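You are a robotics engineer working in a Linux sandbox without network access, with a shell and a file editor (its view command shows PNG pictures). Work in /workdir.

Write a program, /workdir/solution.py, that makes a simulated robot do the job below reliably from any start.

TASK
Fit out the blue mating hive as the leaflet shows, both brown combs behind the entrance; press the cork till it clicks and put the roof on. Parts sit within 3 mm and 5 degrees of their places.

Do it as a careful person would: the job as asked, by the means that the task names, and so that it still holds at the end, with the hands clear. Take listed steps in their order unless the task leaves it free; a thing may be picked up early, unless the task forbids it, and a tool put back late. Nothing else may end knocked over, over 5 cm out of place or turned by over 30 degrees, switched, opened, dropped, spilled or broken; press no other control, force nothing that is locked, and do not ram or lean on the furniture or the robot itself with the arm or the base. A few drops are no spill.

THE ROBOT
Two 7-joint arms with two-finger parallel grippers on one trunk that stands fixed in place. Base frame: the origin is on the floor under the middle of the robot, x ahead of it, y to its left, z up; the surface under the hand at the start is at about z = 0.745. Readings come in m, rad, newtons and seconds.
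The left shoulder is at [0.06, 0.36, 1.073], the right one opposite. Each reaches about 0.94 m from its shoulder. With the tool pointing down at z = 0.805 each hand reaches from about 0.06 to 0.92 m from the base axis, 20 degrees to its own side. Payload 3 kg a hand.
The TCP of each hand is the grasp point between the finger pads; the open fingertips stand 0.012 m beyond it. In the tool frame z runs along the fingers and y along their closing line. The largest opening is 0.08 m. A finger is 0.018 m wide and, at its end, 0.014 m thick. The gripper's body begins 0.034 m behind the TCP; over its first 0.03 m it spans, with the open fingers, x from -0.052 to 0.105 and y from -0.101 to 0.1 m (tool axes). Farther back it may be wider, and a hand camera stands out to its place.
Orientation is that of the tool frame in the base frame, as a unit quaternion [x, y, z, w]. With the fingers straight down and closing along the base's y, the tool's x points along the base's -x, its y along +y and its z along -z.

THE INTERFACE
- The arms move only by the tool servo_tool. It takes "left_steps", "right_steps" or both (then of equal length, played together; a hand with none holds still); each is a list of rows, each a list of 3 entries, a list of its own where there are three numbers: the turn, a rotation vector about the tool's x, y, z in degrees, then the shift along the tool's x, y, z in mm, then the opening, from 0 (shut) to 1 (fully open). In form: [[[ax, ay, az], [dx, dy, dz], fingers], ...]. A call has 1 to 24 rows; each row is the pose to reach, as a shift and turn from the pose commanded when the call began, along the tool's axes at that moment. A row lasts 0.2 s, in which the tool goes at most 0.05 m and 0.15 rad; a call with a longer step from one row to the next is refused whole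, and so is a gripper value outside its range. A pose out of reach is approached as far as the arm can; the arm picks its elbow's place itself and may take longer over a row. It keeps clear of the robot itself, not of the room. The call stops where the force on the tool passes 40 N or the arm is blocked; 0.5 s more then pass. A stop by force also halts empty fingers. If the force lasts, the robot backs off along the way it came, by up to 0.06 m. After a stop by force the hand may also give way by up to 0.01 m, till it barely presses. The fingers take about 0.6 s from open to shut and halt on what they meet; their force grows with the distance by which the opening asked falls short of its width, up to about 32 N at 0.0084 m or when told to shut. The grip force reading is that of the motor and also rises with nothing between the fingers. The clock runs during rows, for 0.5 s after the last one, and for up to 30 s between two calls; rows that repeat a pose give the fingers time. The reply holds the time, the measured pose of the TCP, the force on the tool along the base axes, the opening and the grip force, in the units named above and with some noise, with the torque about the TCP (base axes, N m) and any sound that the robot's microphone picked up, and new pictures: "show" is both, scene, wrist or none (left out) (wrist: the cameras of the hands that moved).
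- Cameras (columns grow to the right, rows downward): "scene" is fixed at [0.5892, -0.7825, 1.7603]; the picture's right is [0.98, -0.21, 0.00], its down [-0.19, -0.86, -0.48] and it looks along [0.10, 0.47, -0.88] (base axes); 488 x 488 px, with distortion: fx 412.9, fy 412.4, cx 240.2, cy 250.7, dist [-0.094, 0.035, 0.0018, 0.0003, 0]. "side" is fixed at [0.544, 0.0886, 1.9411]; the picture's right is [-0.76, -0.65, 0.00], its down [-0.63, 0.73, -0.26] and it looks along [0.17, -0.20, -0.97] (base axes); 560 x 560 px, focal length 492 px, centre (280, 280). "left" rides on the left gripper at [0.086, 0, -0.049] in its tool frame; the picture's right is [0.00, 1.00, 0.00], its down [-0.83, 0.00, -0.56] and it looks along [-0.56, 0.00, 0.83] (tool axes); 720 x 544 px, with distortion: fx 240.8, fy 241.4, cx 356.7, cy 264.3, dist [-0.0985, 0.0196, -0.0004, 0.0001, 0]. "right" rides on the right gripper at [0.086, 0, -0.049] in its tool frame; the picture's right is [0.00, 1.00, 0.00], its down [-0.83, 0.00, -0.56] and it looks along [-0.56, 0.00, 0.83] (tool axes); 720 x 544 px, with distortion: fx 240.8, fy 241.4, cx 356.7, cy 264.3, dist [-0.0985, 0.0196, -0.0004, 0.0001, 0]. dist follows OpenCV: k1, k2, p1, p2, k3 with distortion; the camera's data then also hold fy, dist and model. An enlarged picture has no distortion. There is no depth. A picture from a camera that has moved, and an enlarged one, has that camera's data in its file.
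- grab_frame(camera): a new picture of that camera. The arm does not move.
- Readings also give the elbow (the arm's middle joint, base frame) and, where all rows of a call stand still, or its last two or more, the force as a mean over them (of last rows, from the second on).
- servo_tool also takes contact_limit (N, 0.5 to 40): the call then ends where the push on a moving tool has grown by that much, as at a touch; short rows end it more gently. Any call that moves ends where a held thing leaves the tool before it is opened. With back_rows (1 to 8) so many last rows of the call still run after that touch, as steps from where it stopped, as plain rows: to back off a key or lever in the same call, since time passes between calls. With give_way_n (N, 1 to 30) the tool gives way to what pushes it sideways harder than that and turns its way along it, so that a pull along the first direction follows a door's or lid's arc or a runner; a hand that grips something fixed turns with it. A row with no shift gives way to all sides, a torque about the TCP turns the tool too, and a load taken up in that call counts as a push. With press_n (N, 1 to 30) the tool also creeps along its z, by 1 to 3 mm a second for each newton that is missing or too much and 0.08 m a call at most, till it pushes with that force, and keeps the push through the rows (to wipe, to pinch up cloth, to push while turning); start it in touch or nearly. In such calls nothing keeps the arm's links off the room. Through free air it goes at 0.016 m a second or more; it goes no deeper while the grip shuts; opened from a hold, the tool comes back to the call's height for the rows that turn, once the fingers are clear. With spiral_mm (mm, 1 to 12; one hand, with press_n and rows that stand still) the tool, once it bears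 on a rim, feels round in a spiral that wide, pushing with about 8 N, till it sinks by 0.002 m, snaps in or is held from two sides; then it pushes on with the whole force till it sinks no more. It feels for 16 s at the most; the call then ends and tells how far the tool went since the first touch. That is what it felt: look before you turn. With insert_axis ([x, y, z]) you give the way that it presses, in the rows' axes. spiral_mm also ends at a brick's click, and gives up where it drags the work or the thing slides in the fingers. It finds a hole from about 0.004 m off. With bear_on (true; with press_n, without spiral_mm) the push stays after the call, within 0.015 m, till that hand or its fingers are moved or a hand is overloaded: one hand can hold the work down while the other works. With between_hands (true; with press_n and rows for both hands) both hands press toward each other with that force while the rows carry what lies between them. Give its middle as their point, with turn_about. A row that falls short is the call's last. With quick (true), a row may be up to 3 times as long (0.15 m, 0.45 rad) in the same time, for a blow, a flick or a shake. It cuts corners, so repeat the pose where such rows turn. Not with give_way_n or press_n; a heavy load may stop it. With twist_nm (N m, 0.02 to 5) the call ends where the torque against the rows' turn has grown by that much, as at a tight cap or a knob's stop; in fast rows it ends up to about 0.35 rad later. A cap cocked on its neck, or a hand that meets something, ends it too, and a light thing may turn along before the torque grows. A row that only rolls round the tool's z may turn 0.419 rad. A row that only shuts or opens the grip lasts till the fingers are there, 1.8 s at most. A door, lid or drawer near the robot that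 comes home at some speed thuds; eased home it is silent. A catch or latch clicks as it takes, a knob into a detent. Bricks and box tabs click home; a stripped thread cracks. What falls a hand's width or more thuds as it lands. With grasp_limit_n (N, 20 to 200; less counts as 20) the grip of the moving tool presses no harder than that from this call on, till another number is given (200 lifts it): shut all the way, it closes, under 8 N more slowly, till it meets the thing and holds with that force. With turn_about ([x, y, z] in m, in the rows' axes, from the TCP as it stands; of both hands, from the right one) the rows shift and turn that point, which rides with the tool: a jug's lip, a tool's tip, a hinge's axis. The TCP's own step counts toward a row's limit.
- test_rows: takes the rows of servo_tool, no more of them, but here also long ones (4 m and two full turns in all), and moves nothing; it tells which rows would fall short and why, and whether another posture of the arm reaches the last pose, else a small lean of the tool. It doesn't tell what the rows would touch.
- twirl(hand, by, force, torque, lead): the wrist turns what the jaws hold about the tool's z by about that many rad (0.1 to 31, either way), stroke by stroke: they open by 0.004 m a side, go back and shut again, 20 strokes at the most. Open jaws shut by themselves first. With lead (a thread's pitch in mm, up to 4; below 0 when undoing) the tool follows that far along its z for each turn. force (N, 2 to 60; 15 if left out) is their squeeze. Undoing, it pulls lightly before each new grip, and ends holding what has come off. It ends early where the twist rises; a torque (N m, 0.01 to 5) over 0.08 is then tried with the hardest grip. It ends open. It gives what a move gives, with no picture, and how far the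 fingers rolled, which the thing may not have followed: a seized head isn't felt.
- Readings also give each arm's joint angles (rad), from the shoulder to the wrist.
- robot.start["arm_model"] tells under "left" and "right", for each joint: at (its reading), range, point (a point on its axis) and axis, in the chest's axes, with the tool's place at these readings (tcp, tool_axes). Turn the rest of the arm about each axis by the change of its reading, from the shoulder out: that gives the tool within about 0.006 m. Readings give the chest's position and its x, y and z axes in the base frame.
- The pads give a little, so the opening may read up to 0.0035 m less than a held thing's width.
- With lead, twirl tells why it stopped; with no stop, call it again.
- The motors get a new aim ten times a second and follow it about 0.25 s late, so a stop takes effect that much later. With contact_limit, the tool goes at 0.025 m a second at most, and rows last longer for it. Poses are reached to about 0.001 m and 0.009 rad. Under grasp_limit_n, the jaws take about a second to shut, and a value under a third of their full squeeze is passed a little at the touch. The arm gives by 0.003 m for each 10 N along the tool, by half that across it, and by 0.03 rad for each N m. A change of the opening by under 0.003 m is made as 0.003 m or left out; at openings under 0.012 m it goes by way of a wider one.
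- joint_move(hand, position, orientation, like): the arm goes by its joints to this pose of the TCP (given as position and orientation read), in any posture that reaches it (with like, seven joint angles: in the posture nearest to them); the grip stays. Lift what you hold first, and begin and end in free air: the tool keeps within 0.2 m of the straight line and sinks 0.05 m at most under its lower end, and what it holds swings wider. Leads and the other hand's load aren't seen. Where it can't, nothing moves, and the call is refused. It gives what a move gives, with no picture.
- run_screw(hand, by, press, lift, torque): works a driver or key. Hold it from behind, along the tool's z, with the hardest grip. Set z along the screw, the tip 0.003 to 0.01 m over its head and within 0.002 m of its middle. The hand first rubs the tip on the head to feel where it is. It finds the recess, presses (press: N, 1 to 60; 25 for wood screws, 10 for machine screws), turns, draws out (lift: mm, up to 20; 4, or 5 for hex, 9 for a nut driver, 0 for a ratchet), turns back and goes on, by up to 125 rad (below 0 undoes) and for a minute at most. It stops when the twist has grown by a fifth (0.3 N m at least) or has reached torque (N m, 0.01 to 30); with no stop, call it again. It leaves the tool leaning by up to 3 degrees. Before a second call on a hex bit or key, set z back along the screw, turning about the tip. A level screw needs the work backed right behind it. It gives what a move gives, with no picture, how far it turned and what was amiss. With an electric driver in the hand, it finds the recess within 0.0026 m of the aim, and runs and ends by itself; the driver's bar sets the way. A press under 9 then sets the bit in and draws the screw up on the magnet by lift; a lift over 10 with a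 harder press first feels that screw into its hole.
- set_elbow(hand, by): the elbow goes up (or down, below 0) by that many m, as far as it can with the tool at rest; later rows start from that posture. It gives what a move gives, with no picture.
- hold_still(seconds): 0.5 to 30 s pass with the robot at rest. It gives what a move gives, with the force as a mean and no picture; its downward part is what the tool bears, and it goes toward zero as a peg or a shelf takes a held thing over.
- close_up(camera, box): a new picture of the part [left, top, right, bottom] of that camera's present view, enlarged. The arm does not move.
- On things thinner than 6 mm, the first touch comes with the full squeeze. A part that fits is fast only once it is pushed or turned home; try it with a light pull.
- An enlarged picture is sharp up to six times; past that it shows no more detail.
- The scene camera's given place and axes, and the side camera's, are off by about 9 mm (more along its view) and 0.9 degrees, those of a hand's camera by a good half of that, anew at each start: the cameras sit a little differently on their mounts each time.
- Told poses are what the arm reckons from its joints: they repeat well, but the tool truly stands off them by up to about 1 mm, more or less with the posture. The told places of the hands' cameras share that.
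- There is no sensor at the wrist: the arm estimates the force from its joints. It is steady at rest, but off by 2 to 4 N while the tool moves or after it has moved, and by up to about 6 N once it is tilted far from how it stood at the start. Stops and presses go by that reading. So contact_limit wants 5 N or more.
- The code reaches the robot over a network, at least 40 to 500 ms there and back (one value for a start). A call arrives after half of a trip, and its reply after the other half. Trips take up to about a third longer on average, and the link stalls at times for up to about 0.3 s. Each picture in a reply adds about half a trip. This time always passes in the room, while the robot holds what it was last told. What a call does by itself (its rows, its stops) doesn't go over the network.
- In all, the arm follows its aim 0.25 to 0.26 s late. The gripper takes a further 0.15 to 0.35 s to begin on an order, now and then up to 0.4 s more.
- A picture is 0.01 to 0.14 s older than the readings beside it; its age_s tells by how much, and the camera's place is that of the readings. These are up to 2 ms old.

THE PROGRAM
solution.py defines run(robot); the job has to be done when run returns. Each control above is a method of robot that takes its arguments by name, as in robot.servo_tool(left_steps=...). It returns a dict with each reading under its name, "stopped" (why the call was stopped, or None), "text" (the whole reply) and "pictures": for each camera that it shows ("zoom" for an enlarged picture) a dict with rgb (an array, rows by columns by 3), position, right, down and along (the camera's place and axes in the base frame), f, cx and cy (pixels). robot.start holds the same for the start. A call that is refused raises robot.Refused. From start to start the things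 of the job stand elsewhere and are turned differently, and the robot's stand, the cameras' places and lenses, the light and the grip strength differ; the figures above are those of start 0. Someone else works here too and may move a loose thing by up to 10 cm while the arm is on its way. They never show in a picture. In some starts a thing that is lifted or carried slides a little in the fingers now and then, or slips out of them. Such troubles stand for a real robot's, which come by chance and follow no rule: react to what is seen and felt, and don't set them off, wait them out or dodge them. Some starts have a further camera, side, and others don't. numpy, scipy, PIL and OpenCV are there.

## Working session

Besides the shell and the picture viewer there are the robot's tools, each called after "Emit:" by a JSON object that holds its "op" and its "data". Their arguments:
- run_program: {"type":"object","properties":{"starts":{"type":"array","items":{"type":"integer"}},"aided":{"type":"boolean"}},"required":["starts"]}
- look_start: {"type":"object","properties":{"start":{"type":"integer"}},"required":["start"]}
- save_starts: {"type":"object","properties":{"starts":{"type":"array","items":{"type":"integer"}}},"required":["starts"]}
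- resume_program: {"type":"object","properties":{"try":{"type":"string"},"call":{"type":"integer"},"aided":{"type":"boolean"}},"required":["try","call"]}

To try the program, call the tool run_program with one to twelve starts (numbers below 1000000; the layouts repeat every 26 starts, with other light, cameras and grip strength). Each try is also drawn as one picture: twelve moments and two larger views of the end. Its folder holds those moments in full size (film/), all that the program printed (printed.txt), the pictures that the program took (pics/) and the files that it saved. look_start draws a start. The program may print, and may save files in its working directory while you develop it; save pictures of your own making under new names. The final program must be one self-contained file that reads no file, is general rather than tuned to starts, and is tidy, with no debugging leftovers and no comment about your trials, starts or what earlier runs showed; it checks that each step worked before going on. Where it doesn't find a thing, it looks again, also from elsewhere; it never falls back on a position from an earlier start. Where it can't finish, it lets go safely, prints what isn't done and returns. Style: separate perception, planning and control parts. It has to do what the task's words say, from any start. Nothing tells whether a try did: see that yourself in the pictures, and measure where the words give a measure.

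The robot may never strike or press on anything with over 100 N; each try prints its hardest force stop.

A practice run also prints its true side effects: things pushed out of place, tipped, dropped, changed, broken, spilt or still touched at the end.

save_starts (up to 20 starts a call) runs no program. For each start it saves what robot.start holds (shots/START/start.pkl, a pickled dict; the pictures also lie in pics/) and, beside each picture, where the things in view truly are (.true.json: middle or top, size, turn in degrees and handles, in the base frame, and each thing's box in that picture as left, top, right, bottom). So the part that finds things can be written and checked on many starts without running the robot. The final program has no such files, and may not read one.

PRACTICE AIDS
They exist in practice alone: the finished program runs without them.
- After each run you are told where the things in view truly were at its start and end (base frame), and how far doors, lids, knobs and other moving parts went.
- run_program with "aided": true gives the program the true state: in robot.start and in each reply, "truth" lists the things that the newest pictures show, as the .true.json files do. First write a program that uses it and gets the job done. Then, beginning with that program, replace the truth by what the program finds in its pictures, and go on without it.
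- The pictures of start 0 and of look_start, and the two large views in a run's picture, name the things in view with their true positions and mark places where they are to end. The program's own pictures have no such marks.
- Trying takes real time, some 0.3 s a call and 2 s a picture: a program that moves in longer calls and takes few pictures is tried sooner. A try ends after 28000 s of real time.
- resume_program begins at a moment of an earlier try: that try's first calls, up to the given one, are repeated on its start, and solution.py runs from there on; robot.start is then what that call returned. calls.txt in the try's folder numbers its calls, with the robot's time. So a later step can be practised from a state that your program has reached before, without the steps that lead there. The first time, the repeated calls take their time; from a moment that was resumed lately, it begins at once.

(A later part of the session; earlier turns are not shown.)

```bash
cd /workdir && cat src/k_job.py; cat t_log.py; cat mk.py mkres.py build.py pr.sh ed.py; ls; ls runs 2>/dev/null
```

```text
# ======================================================================================
# The job: the leaflet's steps, each one checked
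# ======================================================================================

MOST_TRIES = 9


class Job:
    def __init__(self, robot):
        self.world = World()
        self.mover = Mover(robot, self.world)
        self.scout = Scout(self.mover)
        self.hands = Hands(self.scout)
        self.done = []
        self.failed = []        # grasps that came to nothing

    @property
    def loaded_arm(self):
        return next((arm for arm in self.mover.arms if arm.held), None)

    def refresh(self, name):
        """Find again whatever may have moved, and the part that is needed next."""
        world = self.world
        if name not in world.bodies and not self.loaded_arm:
            world.unsure.add(name)
        for other in SURVEY_ORDER:
            if other in world.unsure:
                self.scout.find(other)

    def check_seat(self, name, where, arm):
        """Look at a part that was let go at a place, in doubt also from two sides, and note whether it sits there."""
        world, body = self.world, self.world[name]
        views = [arm.look(body.corners, 30 * MM)]
        for least_support in (0.5, FAIR_SUPPORT):
            follow_base(world, where.base, views)
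            estimate = fit_seated(world, name, where, views)
            there = estimate.support > least_support or colour_share(estimate.body, views, world.without()) > 0.5
            seated = there and is_down(estimate.body, world.goal(where))
            if seated or len(views) > 1:
                break
            views += self.scout.circle(arm, body, (-45, 45), 0.1 + 0.4 * body.solid.radius, 30 * MM)
        world.put(name, estimate.body.pose)
        if seated:
            world.bases[name] = where.base
        elif estimate.support < GOOD_SUPPORT:
            world.unsure.add(name)

    def make_room(self):
        """Slide the hive to where the arms can do the rest of the job better; tells whether there is such a place."""
        leg = plan_hive_move(self.world, self.mover.arms, self.failed)
        if leg:
            self.failed.append(leg.grasp)
            self.hands.slide("hive", leg)
        return leg is not None

    def unblock(self, name, planner):
        """Move a part that no grasp can take to its place, or else the hive."""
        arms, body = self.mover.arms, self.world[name]
        if way_into_reach(arms, body)[1].any():
            return self.hands.drag(name)
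        loose = name not in self.world.bases and not KINDS[name].lid and np.isfinite(planner.endings.min())
        leg = plan_drawing_out(self.world, arms, name, self.failed) if loose else None
        if leg:
            self.failed.append(leg.grasp)
            self.hands.draw_out(name, leg)
        elif not self.make_room():
            self.hands.drag(name)

    def carry(self, name):
        """Bring a part one leg nearer to its place."""
        planner, arm = Planner(self.world, self.mover.arms, name, LEAFLET[name]), self.loaded_arm
        leg = planner.from_hand(arm) if arm else planner.from_table(self.failed)
        if leg is None:
            return self.hands.put_aside(arm) if arm else self.unblock(name, planner)
        if not arm:
            if KINDS[name].lid:
                self.scout.measure(leg.arm, "hive")
            self.failed.append(leg.grasp)
            self.hands.pick(name, leg)
        self.hands.deliver(leg)
        self.failed.clear()
        if leg.where.base:
            self.check_seat(name, leg.where, leg.arm)
        else:
            self.world.unsure.add(name)

    def recover(self):
        """After a setback: note a part that was lost, and draw the hands up."""
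        for arm in self.mover.arms:
            if arm.held and not arm.holding:
                self.world.put(arm.held.name, set_down(arm.held.solid, arm.load.pose, TABLE + BOARD))
                self.world.unsure.add(arm.held.name)
                arm.held = None
            self.mover.rise(arm)

    def is_seated(self, name):
        return self.world.bases.get(name) == LEAFLET[name].base and name not in self.world.unsure

    def is_done(self, name):
        return self.is_seated(name) and (name != "cork" or any(arm.clicked for arm in self.mover.arms))

    def step(self, name):
        """Tells whether the part came to sit in its place."""
        if name in self.world.bodies and name not in self.world.bases and tilt_of(self.world[name].pose) > 15 * DEG:
            self.world.unsure.add(name)
        for arm in self.mover.arms:
            arm.clicked = False
        for _ in range(MOST_TRIES):
            try:
                self.refresh(name)
                if not self.is_seated(name):
                    self.carry(name)
                if self.is_seated(name) and not self.is_done(name):
                    self.hands.press(name)
            except Setback as setback:
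                print(f"{name}: {setback}")
                self.recover()
            if self.is_done(name):
                return True
        return False

    def prepare(self):
        """See to it that the hive stands well."""
        for _ in range(MOST_TRIES):
            try:
                self.refresh("hive")
                self.make_room()
                return
            except Setback as setback:
                print(f"hive: {setback}")
                self.recover()

    def run(self):
        self.scout.survey()
        self.prepare()
        for name in LEAFLET:
            if not self.step(name):
                break
            self.done.append(name)

    def finish(self):
        for arm in self.mover.arms:
            try:
                if arm.held:
                    self.hands.put_aside(arm)
                self.mover.park(arm)
            except Setback as setback:
                print(setback)
        missing = [name for name in LEAFLET if name not in self.done]
        print("Not done: " + ", ".join(missing) if missing else "The hive is fitted out.")


def run(robot):
    job = Job(robot)
    try:
        job.run()
    except Setback as setback:
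        print(f"Stopped: {setback}")
    job.finish()
# ---- development tail: logs fits and saves overlays
import pickle,time,os,traceback
from PIL import Image
np.set_printoptions(suppress=True,linewidth=170,precision=2)
_T0=time.time();_N=[0];_LOG=[];_JOB=[None];_TRUTH={}
_NAMES={'hive':'mating hive body','frame board':'frame board','roof board':'hive roof board','feeder':'hive feeder','fondant':'bee fondant','excluder':'queen excluder','gate':'entrance gate','inner cover':'inner cover','cell holder':'queen cell holder','cork':'feed hole cork','roof':'hive roof','brown':'brown comb frame','yellow':'yellow foundation frame'}
def _p(*a): print(f'[{_N[0]} {time.time()-_T0:.0f}s]',*a,flush=True)
def _d(a,b,frame=None):
    R=np.eye(3) if frame is None else frame[:3,:3]
    return f'{((a[:3,3]-b[:3,3])@R*1000).round(1)} {(rotvec(a[:3,:3]@b[:3,:3].T)@R/DEG).round(1)}'
def _tr(name,T):
    r=_TRUTH.get(_NAMES[name if name in _NAMES else name.split()[0]])
    if not r: return ''
    m=apply(T,KINDS[name].solid.centre);t=min(r,key=lambda t:norm(m-t['centre']))
    return f" true{((m-t['centre'])*1000).round(1)} tilt {tilt_of(T)/DEG:.0f}/{t['tilt']}"
def _draw(tag,views,bodies,others):
    for k,view in enumerate(views):
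        im=view.rgb.copy();n=0
        for b in bodies:
            s=outline(b,view,[o for o in list(bodies)+list(others) if o is not b and o.name!=b.name],700)
            if not len(s.local): continue
            px=view.project(apply(b.pose,s.local));off,w=find_edges(view,px,s,3);n+=len(px)
            for p,o,ww in zip(px,off,w):
                cv2.circle(im,tuple(int(round(a*16)) for a in (p-0.5)),14,(0,255,0) if abs(o)<1.5 and ww>0.3 else (255,0,255),-1,cv2.LINE_AA,4)
        if n or len(views)<3: Image.fromarray(im).save(f'o{view.number:03d}_{tag.replace(" ","")}.jpg',quality=85)
class _Spy:
    def __init__(s,r): s._r=r;s.start=r.start;s.Refused=r.Refused
    def __getattr__(s,n):
        f=getattr(s._r,n)
        def g(**k):
            r=f(**k);_N[0]+=1
            if r.get('truth'):
                tr=r['truth'];names={t['name'] for t in tr}
                for nm in names:_TRUTH[nm]=[t for t in tr if t['name']==nm]
            extra=[l for l in r['text'].split('\n') if 'joints allow' not in l and not l.startswith(('time_s','left_','right_','chest','Picture','picture','truth'))and l.strip()]
            if n=='servo_tool' and (r['stopped'] or extra):
                side='left' if 'left_steps' in k else 'right'
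                _p('   reply',r['stopped'],' | '.join(extra)[:260],'F',np.array(r[side+'_ft_force']),'z %.1f'%(r[side+'_position'][2]*1000))
            return r
        return g
_look=Arm.look
def _look2(self,*a,**k):
    v=_look(self,*a,**k);v.number=_N[0];w=_JOB[0].world
    _LOG.append(dict(n=_N[0],side=self.side,rgb=cv2.imencode('.png',v.rgb)[1],position=v.told[:3,3],right=v.told[:3,0],down=v.told[:3,1],along=v.told[:3,2],f=v.focal,cx=v.centre[0],cy=v.centre[1],width=self.width,mount=self.mount.error.copy(),other=[(a.tool,a.width,a.held and (a.held.name,a.held.pose)) for a in _JOB[0].mover.arms if a is not self][0],held=self.held and (self.held.name,self.held.pose),world={n:b.pose for n,b in w.bodies.items()},bases=dict(w.bases),truth=dict(_TRUTH)))
    return v
Arm.look=_look2
_fit=fit;_LAST=[None]
def fit(e,*a,**k):
    _fit(e,*a,**k)
    if _LAST[0] is None:_LAST[0]=e[0]
_follow=follow
def follow(world,name,views):
    old=world[name].pose;_LAST[0]=None;r=_follow(world,name,views);e=_LAST[0]
    _p('follow',name,r,f'{e.support:.2f}/{e.expected_worth:.0f}',_d(e.body.pose,old,old),_tr(name,e.body.pose))
    if len(views)<4:_draw('f'+name,views,[e.body],world.without(name))
    return r
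_locate=locate
def locate(world,name,views):
    r=_locate(world,name,views)
    _p('locate',name,f'{r:.2f}',world.bases.get(name,''),(world[name].middle*1000).round() if r else '',f'yaw {yaw_of(world[name].pose)/DEG:.0f}' if r else '',_tr(name,world[name].pose) if r else '')
    if r and views[0].number>25:_draw('l'+name,views,[world[name]],world.without(name))
    return r
_fit_load=fit_load
def fit_load(load,tool,views,others):
    e=_fit_load(load,tool,views,others);_p('load',load.name,f'{e.support:.2f}/{e.expected_worth:.0f}',_d(e.body.pose,load.pose,tool),_tr(load.name,e.body.pose))
    _draw('h'+load.name,views,[e.body],others);return e
_pin=pin
def pin(view,body,others):
    _LAST[0]=None;r=_pin(view,body,others);_p('pin',f'{_LAST[0].support:.2f}',(view.mount.error[:3]/MM).round(1),(view.mount.error[3:]/DEG).round(2));return r
_share=colour_share
def colour_share(body,views,others):
    r=_share(body,views,others);_p('share',body.name,f'{r:.2f}');return r
_fit_seated=fit_seated
def fit_seated(world,name,where,views):
    e=_fit_seated(world,name,where,views)
    if e:
        g=min(twins_of(name,world.goal(where)),key=lambda t:angle_between(t,e.body.pose));w,a=offset_of(name,e.body.pose,g)
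        _p('SEAT',name,f'{e.support:.2f}/{e.expected_worth:.0f} off {w/MM:.1f}mm {a/DEG:.1f}deg',_d(e.body.pose,g,g),_tr(name,e.body.pose));_draw('s'+name,views,[e.body],world.without(name))
    return e
def _wrap(cls,name,before=None,after=None):
    f=getattr(cls,name)
    def g(self,*a,**k):
        if before:_p(name,before(self,*a))
        r=f(self,*a,**k)
        if after:_p(name,'->',after(self,r,*a))
        return r
    setattr(cls,name,g)
def _leg(l):
    if l is None: return 'NONE'
    t=l.start@l.grasp.hold;e=_JOB[0].world.goal(l.where)@l.grasp.hold
    return f'{l.arm.side[0]} c={l.cost:.1f} w={l.grasp.width/MM:.0f} tcp={(l.grasp.hold[:3,3]/MM).round().astype(int).tolist()} lean={lean_of(t)/DEG:.0f} hd={heading_of(t)/DEG:.0f} to {l.where.base} lean={lean_of(e)/DEG:.0f} hd={heading_of(e)/DEG:.0f}'
_wrap(Planner,'from_table',after=lambda s,r,*a:_leg(r));_wrap(Planner,'from_hand',after=lambda s,r,*a:_leg(r))
_wrap(Scout,'calibrate',after=lambda s,r,arm,*a:f'{arm.side} {r} {(arm.mount.error[:3]*1000).round(1)} {(arm.mount.error[3:]/DEG).round(2)}'+_tr('hive',s.world['hive'].pose))
_wrap(Hands,'grip',after=lambda s,r,arm,*a:f'width {arm.width/MM:.1f} F {arm.force}')
_wrap(Hands,'insert',after=lambda s,r,arm,where,side:f'{r} above seat {_d(arm.load.pose,s.world.goal(where),s.world.goal(where))} F {arm.force}')
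_wrap(Arm,'unwind',before=lambda a,t:f'{a.side} {a.joints}',after=lambda a,r,t:f'{a.joints}')
_wrap(Hands,'slide',before=lambda s,n,l:_leg(l)+f' {l.where.seat[:2,3]} {yaw_of(l.where.seat)/DEG:.0f}')
_wrap(Hands,'drag',before=lambda s,n:n);_wrap(Hands,'put_aside',before=lambda s,a:a.held.name)
_wrap(Hands,'press',after=lambda s,r,*a:[a.clicked for a in s.mover.arms]);_wrap(Hands,'draw_out',before=lambda s,n,l:f'c={l.cost:.1f} w={l.grasp.width/MM:.0f} lean={lean_of(l.start@l.grasp.hold)/DEG:.0f} hd={heading_of(l.start@l.grasp.hold)/DEG:.0f}')
_SNAPS={}
def _snap(job,name):
    w=job.world
    if name not in _SNAPS:
        st={k:v for k,v in job.mover.arms[0].robot.start.items() if k in('arm_model','chest axes','chest position')}
        st['pictures']={a.side:{k:(v.shape if k=='rgb' else v) for k,v in a.lens.items()} for a in job.mover.arms}
        _SNAPS[name]=dict(n=_N[0],start=st,poses={n:b.pose for n,b in w.bodies.items()},bases=dict(w.bases),unsure=set(w.unsure),table=w.table,done=list(job.done),
          arms=[dict(error=a.mount.error.copy(),aim=a.aim,opening=a.opening,reply={k:v for k,v in a.reply.items() if k.startswith(a.side)}) for a in job.mover.arms])
        pickle.dump(_SNAPS,open('snaps.pkl','wb'))
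    return '=========== '+name+' '+' '.join(str(a.joints[:3].round(1)) for a in job.mover.arms)
_wrap(Job,"step",before=_snap)
_init=Job.__init__
def _init2(self,robot):_init(self,robot);_JOB[0]=self
Job.__init__=_init2
_run=run
def run(robot):
    try:_run(_Spy(robot))
    except Exception: print(traceback.format_exc())
    finally: pickle.dump(_LOG,open('log.pkl','wb'));_p('end')
"""python3 mk.py STEP ...: builds solution.py with logs, doing only these steps (all if none)"""
import sys,os
only=sys.argv[1:]
open('t_only.py','w').write(f'''
_only={only!r}
_step0=Job.step
Job.step=lambda self,name:_step0(self,name) if not _only or any(o in name for o in _only) else True
''')
os.system('python3 build.py t_all.py t_log.py t_only.py')
"""python3 mkres.py RUN STEP [LAST] [more tails]: builds solution.py to resume at that step"""
import sys,glob,pickle,base64,os,json
import numpy as np
run,step=sys.argv[1:3];last=sys.argv[3] if len(sys.argv)>3 else 'roof'
d=glob.glob(f'runs/{run}*')[0];s=pickle.load(open(d+'/snaps.pkl','rb'))[step]
def plain(x):
    if isinstance(x,dict): return {k:plain(v) for k,v in x.items()}
    if isinstance(x,(list,tuple,set)): return [plain(v) for v in x]
    if isinstance(x,np.ndarray): return x.tolist()
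    if isinstance(x,np.generic): return x.item()
    return x
open('t_res.py','w').write(f'''
_S={plain(s)!r}
_N[0]=_S['n']
def _init3(self,robot):
    st=dict(_S['start'],text='')
    for a in _S['arms']: st.update(a['reply'])
    for p in st['pictures'].values(): p['rgb']=np.zeros(p['rgb'],np.uint8)
    robot.start=st;_init2(self,robot)
    for a,b in zip(self.mover.arms,_S['arms']): a.mount.error=np.array(b['error']);a.aim=np.array(b['aim']);a.opening=b['opening']
    w=self.world;w.bodies={{n:body_of(n,np.array(T)) for n,T in _S['poses'].items()}};w.bases=dict(_S['bases']);w.unsure=set(_S['unsure']);self.done=list(_S['done']);w.mark_table()
    if 'table' in _S: w.table=np.array(_S['table'])
Job.__init__=_init3
Scout.survey=Job.prepare=lambda self:None
_names=list(LEAFLET);_todo=_names[_names.index({step!r}):_names.index({last!r})+1]
_step=Job.step
Job.step=lambda self,name:_step(self,name) if name in _todo else True
''')
os.system('python3 build.py t_all.py t_log.py t_res.py '+' '.join(sys.argv[4:]));print('resume',os.path.basename(d),'call',s['n'])
"""python3 build.py [tail.py ...]: joins src/*.py (and development tails) into solution.py"""
import glob,sys
parts=[open(f).read().strip('\n') for f in sorted(glob.glob('/workdir/src/*.py'))+sys.argv[1:]]
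text='\n\n\n'.join(parts)+'\n';compile(text,'solution.py','exec')
open('/workdir/solution.py','w').write(text);print(text.count('\n'),'lines')
#!/bin/bash
# pr.sh RUN [from] [count]
sed -E "s/stopped in row ([0-9]+) \((left|right) hand\): the force on the tool changed by as much as was asked; the commanded pose now lies on the row.s line, as far along as the tool got/touch@\1/g" runs/$1*/printed.txt | tail -n +${2:-1} | head -${3:-400} | cut -c1-${4:-190}
def sub(p,a,b,n=1):
    p=p if '/' in p or p.startswith(('t_','dev')) else __import__('glob').glob(f'/workdir/src/{p}_*.py')[0]
    s=open(p).read();assert s.count(a)>=1,(p,a);open(p,'w').write(s.replace(a,b) if n==0 else s.replace(a,b,n))
def cut(p,a,b,new):
    p=p if '/' in p or p.startswith(('t_','dev')) else __import__('glob').glob(f'/workdir/src/{p}_*.py')[0]
    s=open(p).read();i=s.index(a);j=s.index(b,i+1) if b else len(s);open(p,'w').write(s[:i]+new+s[j:])
base.py
build.py
dev.py
ed.py
f2.py
f3.py
f4.py
f5.py
f6.py
f7.py
f_hive.py
mk.py
mkres.py
pics
pr.sh
runs
s1.py
s2.py
s3.py
s4.py
s5.py
shots
solution.py
src
start0
t1.py
t10.py
t11.py
t12.py
t13.py
t2.py
t3.py
t4.py
t5.py
t6.py
t7.py
t8.py
t9.py
t_all.py
t_log.py
t_only.py
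t_res.py
t_survey.py
tools_ba.py
tools_mont.py
tools_rect.py
tools_truth.py
v
002_start0
003_start0
004_start12
005_start12
006_start12
007_start12
008_start0
008_start1
008_start2
008_start3
008_start4
008_start5
009_start10
009_start11
009_start12
009_start6
009_start7
009_start8
009_start9
010_start12
011_start12
012_start12
013_start12
014_start12
015_start12
016_start12
```

```bash
cd /workdir && cat t12.py t10.py t11.py t13.py dev.py t_all.py; ls v | head -50
```

```text
"""offline planning of the awkward parts, with the hive at a given good place"""
from t8 import *
def settle(w,n):
    T=w[n].pose
    if n=='gate' and T[2,1]>0.8: w.put(n,set_down(w[n].solid,pose(align(T[:3,:3]@KINDS[n].rests[1],EZ)@T[:3,:3],T[:3,3]),TABLE))
def simulate(w,arms,n,pl):
    for rep in range(5):
        t=time.time();P=Planner(w,arms,n,pl);l=P.from_table([])
        if l is None:
            if not np.isfinite(P.endings.min()): print('  ',n,'NO ENDING');return
            l=plan_drawing_out(w,arms,n,[])
            if l is None: print('  ',n,'STUCK',f'{time.time()-t:.1f}s',flush=True);return
            a=l.arm;a.held=body_of(n,inverse(l.grasp.hold));a.grasp=l.grasp;a.tool=l.start@l.grasp.hold;w.take(n)
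            tool=plan_setting_down(w,a);w.put(n,tool@a.held.pose);a.held=None;settle(w,n)
            print('  ',n,'DRAW',showleg(replace(l,where=pl)),'->',show(w[n].pose),f'{time.time()-t:.1f}s',flush=True);continue
        print('  ',n,showleg(l),f'endlean {lean_of(w.goal(l.where)@l.grasp.hold)/DEG:.0f} '+(show(l.where.seat) if not l.where.base else ''),f'{time.time()-t:.1f}s',flush=True)
        if l.where.base==pl.base:return
        w.put(n,w.goal(l.where))
        if l.where.base: w.bases[n]=l.where.base
if __name__=='__main__':
  for s in map(int,sys.argv[1:]):
    w=world_of(s);arms=fake_arms(s);f=f'v/hm{s}.pkl'
    if not os.path.exists(f):
        l=plan_hive_move(w,arms,[]);pickle.dump(l.where.seat if l else w['hive'].pose,open(f,'wb'))
    w.put('hive',pickle.load(open(f,'rb')));print('==',s,show(w['hive'].pose))
    for n,pl in LEAFLET.items():
        if n in('gate','cell holder','feeder','fondant','cork') and n in w.bodies and n not in w.bases: simulate(w,arms,n,pl)
        w.put(n,w.goal(pl));w.bases[n]=pl.base
from t8 import *
name=sys.argv[1]
for s in map(int,sys.argv[2:]):
    w=world_of(s);arms=fake_arms(s);b=w[name]
    print('=====',s,show(b.pose),'z axis',b.pose[:3,2].round(2),'y axis',b.pose[:3,1].round(2),'low',b.corners[:,2].min().round(4),'board',show(w['frame board'].pose))
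    P=Planner(w,arms,name,LEAFLET[name]);why(arms[1],name,b.pose,P.relief,0)
    be=P.taking(b.pose);r=be.rating(arms[1].chain);ok=np.flatnonzero(np.isfinite(r.cost))
    for k in ok[np.argsort(r.cost[ok])][:12]:
        g=P.grasps[k];t=r.twin[k]@g.hold;print(f'   take c={r.cost[k]:.1f} w{g.width/MM:.0f} tcp={(g.hold[:3,3]/MM).round().astype(int).tolist()} dir={g.hold[:3,2].round(2)} lean {lean_of(t)/DEG:.0f} hd {heading_of(t)/DEG:.0f}')
    print('   n',len(ok))
from t8 import *
name=sys.argv[1];ims=[];labs=[]
for s in map(int,sys.argv[2:]):
    V,ms,h=calibrated(s) if s in SS else (*survey_log(s),None)
    c=np.array(true_of(s,name)[0]['centre'])
    good=sorted([v for v in V if v.inside(v.project(c),30)],key=lambda v:v.pixel_size(c))[:2]
    for v in good:
        p=v.project(c);r=int(0.07/v.pixel_size(c));M=np.array([[150/r,0,150-p[0]*150/r],[0,150/r,150-p[1]*150/r]])
        ims.append(cv2.warpAffine(v.rgb,M,(300,300),flags=cv2.INTER_CUBIC));labs.append(f'{s}')
mont(ims,'v/m.png',4,None,labs)
from dev import *
V,ms=runlog(sys.argv[1]);ns=[n for n in V if int(sys.argv[2])<=n<=int(sys.argv[3])]
mont([V[n].rgb for n in ns],'v/m.png',4,400,[f'{n} {V[n].side} {(V[n].tool[:3,3]*1000).round()}' for n in ns])
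for n in ns: print(n,[(k,t[0]['centre']) for k,t in V[n].truth.items() if k in('mating hive body','hive roof')])
"""development helpers: load the source parts, draw overlays, fit shape parameters"""
import glob,json,os,pickle,sys,time
from PIL import Image, ImageDraw
from tools_mont import mont
for _f in sorted(glob.glob('/workdir/src/*.py')): exec(compile(open(_f).read(),_f,'exec'))
from base import load
np.set_printoptions(suppress=True,linewidth=170,precision=3)
TOLD=pose(np.array([[0,1,0],[-0.8275,0,-0.5614],[-0.5614,0,0.8275]]).T,(0.08635,0,-0.0484))
def picview(path,mount,opening=0.08):
    v=View(load(path),mount)
    v.tool=v.told@inverse(TOLD)
    if opening is not None: v.robot_parts=[Body('gripper',gripper_solid(opening),v.tool)]
    return v
def draw(view,bodies,others=(),scale=1,edges=True,crop=False):
    im=cv2.resize(view.rgb,None,fx=scale,fy=scale,interpolation=cv2.INTER_CUBIC).copy();allp=[]
    for b in bodies:
        s=outline(b,view,[o for o in list(bodies)+list(others) if o is not b and o.name!=b.name],1500)
        if not len(s.local): continue
        px=view.project(apply(b.pose,s.local));allp.append(px)
        off,w=find_edges(view,px,s,3)
        for p,o,ww in zip(px,off,w):
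            c=(0,255,0) if abs(o)<1.3 and ww>0.3 else (255,0,255)
            cv2.circle(im,tuple(int(round(a*16)) for a in (p*scale-0.5)),12,c,-1,cv2.LINE_AA,4)
    if crop and allp:
        a=np.vstack(allp)*scale;lo=np.maximum(a.min(0)-20,0).astype(int);hi=(a.max(0)+20).astype(int);im=im[lo[1]:hi[1],lo[0]:hi[0]]
    return im
def show(T): return f'{(T[:3,3]*1000).round(1)} yaw {yaw_of(T)/DEG:.2f} tilt {tilt_of(T)/DEG:.2f}'
def showm(m): return f'{(m.error[:3]*1000).round(2)} {(m.error[3:]/DEG).round(3)}'
NAMES={'hive':'mating hive body','frame board':'frame board','roof board':'hive roof board','feeder':'hive feeder','fondant':'bee fondant','excluder':'queen excluder','gate':'entrance gate','inner cover':'inner cover','cell holder':'queen cell holder','cork':'feed hole cork','roof':'hive roof','brown':'brown comb frame','yellow':'yellow foundation frame'}
from tools_truth import truth
EXTRA={(1,'roof board'):(.773,.157,-73),(1,'frame board'):(.73,-.545,-90),(2,'roof board'):(.805,.155,-82),(4,'roof board'):(.772,.133,-85),(8,'roof board'):(.85,.27,-90),(8,'frame board'):(.78,-.445,-90),(9,'roof board'):(.791,.234,-87),(9,'frame board'):(.735,-.433,-87),(10,'frame board'):(.78,-.445,-90),(3,'frame board'):(.735,-.499,-91),(4,'frame board'):(.73,-.545,-90)}
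def true_of(s,name):
    r=[t for t in truth(s) if t['name']==NAMES[name if name in NAMES else name.split()[0]]]
    if not r: x,y,a=EXTRA[s,name];r=[dict(centre=[x,y,.79 if name=='frame board' else .751],yaw=a,tilt=0)]
    return r
def miss(s,name,T):
    m=apply(T,KINDS[name].solid.centre);t=min(true_of(s,name),key=lambda t:norm(m-t['centre']))
    per=360/KINDS[name].spins;dy=(np.arctan2(T[1,0],T[0,0])/DEG-t['yaw']+per/2)%per-per/2
    return (m-t['centre'])*1000,dy,tilt_of(T)/DEG-t['tilt']
def sm(s,name,T):
    d,y,t=miss(s,name,T);return f'({d[0]:.1f},{d[1]:.1f},{d[2]:.1f}|{y:.0f},{t:.0f})'
def survey_log(s):
    log=pickle.load(open(glob.glob(f'runs/00[89]_start{s}/log.pkl')[0],'rb'));ms={h:Mount((4*MM,4*MM,8*MM),.6*DEG) for h in('left','right')};V=[]
    for l in log:
        v=View(l,ms[l['side']]);v.robot_parts=[Body('gripper',gripper_solid(.08),v.told@inverse(CAMERA_ON_TOOL))];V.append(v)
    return V,ms
SS=(0,1,2,3,4,5,7,8,9,10)
def calibrated(s,cache={}):
    V,ms=survey_log(s);f=f'v/cal{s}.pkl'
    if not os.path.exists(f):
        t=true_of(s,'hive')[0];res={}
        for side,idx in(('right',(2,3,4)),('left',(7,8,9))):
            e=Estimate(body_of('hive',upright(*t['centre'][:2],TABLE,t['yaw']*DEG)@at_mm(0,12.5,0)),doubt(15,.05,.02,5))
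            for _ in range(3): fit([e],[V[i] for i in idx],(),(12,8,5,3,2,1.2,.7,.6),[ms[side]],200)
            res[side]=ms[side].error
        pickle.dump((res,e.body.pose),open(f,'wb'))
    res,T=pickle.load(open(f,'rb'))
    for k in ms: ms[k].error=res[k]
    return V,ms,body_of('hive',T)
def upright_truth(s,name):
    return [upright(*t['centre'],t['yaw']*DEG)@shift(*-KINDS[name].solid.centre) for t in true_of(s,name) if t['tilt']<5]
def known(s):
    return {n:body_of(n,T) for n,T in pickle.load(open(f'v/w{s}.pkl','rb')).items()}

def at_mm(x,y,z): return shift(x*MM,y*MM,z*MM)
class FakeRobot:
    def __init__(s,n): s.start=pickle.load(open(f'shots/{n}/start.pkl','rb'))
def fake_arms(n):
    r=FakeRobot(n);return [Arm(r,h) for h in('left','right')]
def showleg(l):
    if l is None: return 'NONE'
    t=l.start@l.grasp.hold
    return f'{l.arm.side[0]} c={l.cost:.1f} w={l.grasp.width/MM:.0f} tcp={(l.grasp.hold[:3,3]/MM).round().astype(int).tolist()} lean={lean_of(t)/DEG:.0f} hd={heading_of(t)/DEG:.0f} -> {l.where.base}'
def why(arm,name,at,relief,drop):
    G=grasps_of(KINDS[name]);tw=twins_of(name,at);T=(tw[:,None]@np.array([g.hold for g in G])).reshape(-1,4,4);G=G*len(tw)
    idx=np.flatnonzero(lean_of(T)<MOST_LEAN);rows=[]
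    if not len(idx):print('no lean');return
    hi=T[idx].copy();hi[:,2,3]=CARRY_LEVEL;ok=arm.chain.reaches(T[idx]);okh=arm.chain.reaches(hi)
    for i,a,b in zip(idx,ok,okh):
        g=G[i];f=relief.rise(T[i:i+1],finger_solid(round(g.opening/MM)).skin(3*MM),1)[0]+.5*MM;p=relief.rise(T[i:i+1],PALM.skin(11*MM),5)[0]+1.5*MM
        rows.append((max(f,p)+(not a)*.05+(not b)*.02,f'w{g.width/MM:.0f} tcp={(g.hold[:3,3]/MM).round().astype(int).tolist()} lean {lean_of(T[i])/DEG:.0f} hd {heading_of(T[i])/DEG:.0f} finger {f/MM:.1f} palm {p/MM:.1f} ik {a} {b}'))
    print(name,arm.side,len(idx),'span %.3f'%arm.chain.span(at[:3,3]));[print('    ',r[1]) for r in sorted(rows)[:3]]
def runlog(run):
    L=pickle.load(open(glob.glob(f'runs/{run}*/log.pkl')[0],'rb'));out={}
    for l in L:
        l['rgb']=cv2.imdecode(l['rgb'],cv2.IMREAD_UNCHANGED);out[l['n']]=l
    last={l['side']:l['mount'] for l in L};ms={}
    for h in last: ms[h]=Mount((4*MM,4*MM,8*MM),.6*DEG);ms[h].error=last[h].copy()
    V={}
    for n,l in out.items():
        v=View(l,ms[l['side']]);v.tool=v.told@inverse(CAMERA_ON_TOOL);v.robot_parts=[Body('gripper',gripper_solid(l['width']),v.tool)];v.number=n
        v.world=World();v.world.bodies={k:body_of(k,T) for k,T in l['world'].items()};v.world.bases=dict(l['bases'])
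        v.load=l['held'] and body_of(l['held'][0],v.tool@l['held'][1]);v.side=l['side'];v.arm_tool=v.tool
        if l.get('other'):
            t,wd,h=l['other'];v.robot_parts.append(Body('gripper',gripper_solid(wd),t))
            if h: v.load=body_of(h[0],t@h[1]);v.arm_tool=t
        if v.load: v.robot_parts.append(v.load)
        v.truth=l.get('truth');V[n]=v
    return V,ms
def fit_shape(build,params,items,mounts=(),free=None,reaches=(2,1.5,1,0.7,0.5,0.5),sd=2):
    """items: list of (Estimate, views, others); all share the solid build(**params)"""
    free=free or list(params);p0=dict(params);params=dict(params)
    for reach_mm in reaches:
        solid=build(**params);D=[]
        for k in free:
            q=dict(params);q[k]+=0.01;D.append((build(**q).points-solid.points)/0.01)
        D=np.array(D);n=len(free);size=n+6*len(items)+6*len(mounts);M=[];E=solid.points[solid.edge_ends];ab=E[:,1]-E[:,0]
        for i,(e,views,others) in enumerate(items):
            e.body.solid=solid
            for v in views:
                s=outline(e.body,v,others,600)
                if not len(s.local):continue
                reach=max(2.5,reach_mm*MM/v.pixel_size(e.body.middle));px=v.project(apply(e.body.pose,s.local))
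                off,w=find_edges(v,px,s,reach)
                t=np.clip(((s.local[:,None]-E[:,0])*ab).sum(2)/(ab**2).sum(1),0,1);k=np.linalg.norm(E[:,0]+t[...,None]*ab-s.local[:,None],axis=2).argmin(1)
                sh=t[np.arange(len(k)),k];en=solid.edge_ends[k]
                dl=D[:,en[:,0]]*(1-sh)[None,:,None]+D[:,en[:,1]]*sh[None,:,None]
                M.append((i,v,s,px+off[:,None]*s.normal,w,reach,dl))
        for it in range(5):
            N=np.zeros((size,size));g=np.zeros(size)
            for i,v,s,t,w,reach,dl in M:
                b=items[i][0].body;r,jb,jm=edge_equations(v,items[i][0],s,t);J=np.zeros((len(r),size))
                J[:,:n]=np.einsum('pnk,nk->np',dl,jb[:,:3]@b.pose[:3,:3]);J[:,n+6*i:n+6*i+6]=jb
                if v.mount in mounts: a=n+6*len(items)+6*list(mounts).index(v.mount);J[:,a:a+6]=jm
                sc=max(0.4*reach,1);W=w*s.worth/(1+(r/sc)**2)**2/(2*sc)**2;N+=J.T@(J*W[:,None]);g+=J.T@(r*W)
            N[:n,:n]+=np.eye(n)/sd**2;g[:n]+=np.array([params[k]-p0[k] for k in free])/sd**2
            for i,(e,_,_) in enumerate(items):
                bl=slice(n+6*i,n+6*i+6);ax=np.kron(np.eye(2),e.axes);S=ax@np.diag(e.doubt**-2.)@ax.T
                off=np.r_[e.body.middle-apply(e.expected,e.body.solid.centre),rotvec(e.body.pose[:3,:3]@e.expected[:3,:3].T)]
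                N[bl,bl]+=S;g[bl]+=S@off
            for i,m in enumerate(mounts):
                bl=slice(n+6*len(items)+6*i,n+6*len(items)+6*i+6);N[bl,bl]+=np.diag(m.doubt**-2.);g[bl]+=m.error/m.doubt**2
            st=-np.linalg.solve(N,g)
            for k,d in zip(free,st):params[k]+=d
            for m in M: m[2].local=m[2].local+np.einsum('pnk,p->nk',m[6],st[:n])
            for (e,_,_),c in zip(items,st[n:].reshape(-1,6)):
                mid=e.body.middle;e.body.pose=pose(rot(c[3:]),mid+c[:3])@shift(*-mid)@e.body.pose
            for m,c in zip(mounts,st[n+6*len(items):].reshape(-1,6)):m.error=m.error+c
    sds=np.sqrt(np.diag(np.linalg.inv(N)))
    print(', '.join(f'{k}={params[k]:.2f}({s:.2f})' for k,s in zip(free,sds)))
    for e,_,_ in items: e.body.solid=build(**params)
    return params
def level(T,z): return upright(T[0,3],T[1,3],z,yaw_of(T))
MOST_TRIES=5
def _all(self):
    self.scout.survey();self.prepare()
    for name in LEAFLET:
        if self.step(name): self.done.append(name)
        elif name in ('feeder','inner cover'): break
        else:
            if self.loaded_arm: self.hands.put_aside(self.loaded_arm)
            self.world.unsure.discard(name)
Job.run=_all
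a.txt
b.txt
cal0.pkl
cal1.pkl
cal10.pkl
cal2.pkl
cal3.pkl
cal4.pkl
cal5.pkl
cal7.pkl
cal8.pkl
cal9.pkl
col0.pkl
col1.pkl
col10.pkl
col2.pkl
col3.pkl
col4.pkl
col5.pkl
col7.pkl
col8.pkl
col9.pkl
hm0.pkl
hm1.pkl
hm10.pkl
hm2.pkl
hm3.pkl
hm4.pkl
hm5.pkl
hm7.pkl
hm8.pkl
hm9.pkl
m.png
m12r.npy
m2.png
m3.png
w0.pkl
w1.pkl
w10.pkl
w12.pkl
w2.pkl
w3.pkl
w4.pkl
w5.pkl
w7.pkl
w8.pkl
w9.pkl
x11.png
x12l.npy
x12r.npy
```

```bash
cd /workdir && cat t8.py; ls shots | tr '\n' ' '; ls runs/016_start12 runs/008_start2
```

```text
from dev import *
import dev
def world_of(s):
    w=World()
    for n,b in known(s).items(): w.put(n,b.pose)
    for n in list(w.bodies):
        if any(alike(n,w[n].pose,w.goal(x),8*MM) for x in w.stands(n)): w.bases[n]='frame board'
    w.mark_table();return w
if __name__=='__main__':
  for s in map(int,sys.argv[1:]):
    w=world_of(s);arms=fake_arms(s);t=time.time()
    _tw=trouble_with;L=[]
    def tw(w,a,at): r=_tw(w,a,at);L.append(f'({at[0,3]:.2f},{at[1,3]:.2f},{yaw_of(at)/DEG:.0f}):{r:.0f}');return r
    dev.trouble_with=tw;l=plan_hive_move(w,arms,[]);dev.trouble_with=_tw
    print(s,'HIVE',*L,showleg(l),l and show(l.where.seat),f'{time.time()-t:.0f}s')
    if l: w.put('hive',l.where.seat)
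    for n,pl in LEAFLET.items():
        if n=='roof': w.put(n,moved(w[n].pose,way_into_reach(arms,w[n])[1]))
        for rep in range(3 if n in w.bodies else 0):
            t=time.time();l=Planner(w,arms,n,pl).from_table([])
            if l is None or l.where.base!=pl.base or rep or l.cost>7 or n in('gate','inner cover','roof'):
                print('  ',n,showleg(l),'' if l is None else f'endlean {lean_of(w.goal(l.where)@l.grasp.hold)/DEG:.0f} '+(show(l.where.seat) if not l.where.base else ''),f'{time.time()-t:.1f}s',flush=True)
            if l is None or l.where.base==pl.base:break
            w.put(n,w.goal(l.where))
        w.put(n,w.goal(pl));w.bases[n]=pl.base
0 1 10 11 12 2 3 4 5 6 7 8 9 runs/008_start2:
calls.txt
film
film.png
log.pkl
pics
printed.txt
solution.py

runs/016_start12:
calls.txt
film
film.png
log.pkl
o097_froof.jpg
o102_lroof.jpg
o104_lroof.jpg
o106_froof.jpg
o115_lroof.jpg
o117_lroof.jpg
o120_fhive.jpg
o122_fhive.jpg
o124_froof.jpg
o130_hroof.jpg
o132_hroof.jpg
o137_fhive.jpg
o137_sroof.jpg
o139_fhive.jpg
o139_sroof.jpg
o141_fhive.jpg
o141_sroof.jpg
pics
printed.txt
snaps.pkl
solution.py
```

```bash
cd /workdir && ./pr.sh 016 1 45 200; sed -n 93,112p runs/016_start12/calls.txt | cut -c1-220
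```

```text
[92 51s] step =========== roof [ 1.4 -0.6 -1.1] [-0.6  0.8  1. ]
[92 52s] from_table -> NONE
[92 52s] drag roof
[94 56s] unwind left [ 2.67 -0.92 -2.18  1.23 -0.93  0.85  0.02]
[95 60s] unwind -> [-0.44  0.19  0.01  1.72 -0.    1.24 -0.43]
[97 65s] follow roof True 0.85/428 [-0.4  1.1 -0.4] [ 0.5 -0.3  0.2]  true[-0.4 -0.5 -0.2] tilt 1/0
[104 85s] locate roof 0.85  [925. 226. 788.] yaw 100  true[ 0.4 -0.4 -0.2] tilt 1/0
[104 85s] from_table -> NONE
[104 85s] drag roof
[106 91s] follow roof True 0.87/429 [-0.3  0.9  0. ] [-0.   0.1 -0.1]  true[-0.5 -0.7 -0.2] tilt 1/0
[108 99s]    reply touch@10 touch@10 F [-0.5  0.3 -0.1] z 816.2
[117 133s] locate roof 0.88  [829. 247. 787.] yaw 107  true[ 0.4 -0.1 -0.7] tilt 0/0
[117 133s] from_table -> l c=4.5 w=16 tcp=[-1, 0, 58] lean=15 hd=-73 to hive lean=15 hd=-91
[122 148s] follow hive True 0.81/1276 [ 0.3  1.4 -0.5] [-0.1 -0.4 -0.1]  true[-0.4 -0.8  0.2] tilt 0/0
[124 153s] follow roof True 0.82/314 [-0.   0.2 -0.1] [-0.3  0.1 -0. ]  true[ 0.  -0.1 -0.8] tilt 0/0
[126 161s] grip -> width 16.1 F [ 2.4 -1.1  0.5]
[132 191s] pin 0.74 [-1.2  0.3  0.4] [0.28 0.16 0.07]
[132 191s] load roof 0.64/840 [-1.5 -0.   0.4] [-0.1 -0.6 -0.1]  true[-0.7 -0.9 -1.4] tilt 1/0
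[134 202s] insert -> True above seat [-0.3  0.2  0.9] [-0.2 -0.1  0.1] F [-1.  -2.4 -3.6]
[137 211s] follow hive False 0.00/0 [-0.  -0.  -0.2] [-0.   0.1 -0. ]  true[-0.4 -0.9  0. ] tilt 0/0
[137 211s] SEAT roof 0.39/305 off 6.0mm 2.4deg [-1.4 -1.3 -5.4] [ 0.2 -1.2 -2.1]  true[-117.8 -220.9   -5.9] tilt 1/0
[137 211s] share roof 0.00
[141 225s] follow hive False 0.03/902 [-0.1 -1.3  0.1] [ 0.   0.  -0.7]  true[ -92.2 -220.5    0.1] tilt 0/0
[141 226s] SEAT roof 0.17/630 off 1.6mm 0.1deg [ 1.2  1.  -0. ] [-0.   0.  -0.1]  true[-120.1 -217.6   -0.5] tilt 0/0
[141 226s] share roof 0.00
[145 243s] locate roof 0.00    
[151 264s] locate roof 0.00    
[151 267s] locate roof 0.00    
[158 286s] unwind right [-1.87 -0.74  1.82  1.54  0.72  1.42 -0.09]
[159 289s] unwind -> [-0.46  0.18  0.02  1.72 -0.    1.24 -0.43]
[165 307s] follow hive False 0.02/1409 [-0.9  0.1  0. ] [-0.  -0.   1.3]  true[ -93.7 -220.8    0. ] tilt 0/0
[165 307s] follow frame board True 0.64/2107 [-0.1  0.1  0.5] [0.1 0.  0. ]  true[-0.5 -0.1  0.5] tilt 0/0
[165 307s] follow feeder True 0.67/517 [ 0.3 -0.4  0.2] [-0.1  0.   0.1]  true[-0.1  0.1  0.6] tilt 0/0
[165 307s] follow fondant True 0.79/357 [ 0.  -0.1  0.4] [ 0.1  0.1 -0.1]  true[-0.4 -0.1  2.1] tilt 0/0
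[165 308s] follow roof board True 0.65/457 [ 0.9 -0.6 -0.9] [-0.   0.1  0.4]  true[-0.8  0.6 -1. ] tilt 0/0
[165 311s] locate roof 0.00    
[176 343s] follow hive False 0.17/1725 [ 0.7 -1.   1.2] [0.  0.3 0.2]  true[-0.2  0.4  1.6] tilt 0/0
[176 343s] follow frame board True 0.63/1759 [-0.9  0.3 -0.1] [0.1 0.3 0.2]  true[-0.3  0.6  0.4] tilt 0/0
[176 343s] follow feeder True 0.73/469 [ 0.7  0.8 -0.7] [ 0.9 -0.6 -0.1]  true[-0.3  0.3 -0.1] tilt 1/0
[176 343s] follow fondant True 0.64/186 [ 0.1 -0.3 -0.4] [0.2 0.2 0.5]  true[0.  0.1 1.7] tilt 0/0
[176 347s] follow roof board True 0.55/482 [ 0.4 -0.8 -0.2] [ 0.2 -0.   0. ]  true[-0.1  1.2 -1.2] tilt 0/0
[176 350s] locate roof 0.00    
[187 388s] follow hive False 0.10/2173 [-1.  -0.1  0. ] [ 0.  -0.1 -0. ]  true[-1.1 -1.7  0.4] tilt 0/0
[187 388s] follow frame board True 0.63/1575 [ 1.4 -0.8  0. ] [-0.1 -0.1 -0. ]  true[-1.  -0.8  0.4] tilt 0/0
[187 388s] follow feeder True 0.65/489 [-1.5  0.9  1.7] [ 0.   1.  -0.2]  true[-1.1 -0.5  1.6] tilt 1/0
93 275.8 s servo_tool
94 278.0 s servo_tool
95 284.2 s joint_move
96 287.8 s servo_tool
97 288.3 s close_up
98 292.9 s servo_tool
99 296.0 s servo_tool
100 297.8 s servo_tool
101 300.3 s servo_tool
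102 300.8 s close_up
103 305.1 s servo_tool
104 305.5 s close_up
105 310.6 s servo_tool
106 311.1 s close_up
107 315.8 s servo_tool
108 319.0 s servo_tool
109 320.7 s servo_tool
110 325.5 s servo_tool
111 330.3 s servo_tool
112 333.2 s servo_tool
```

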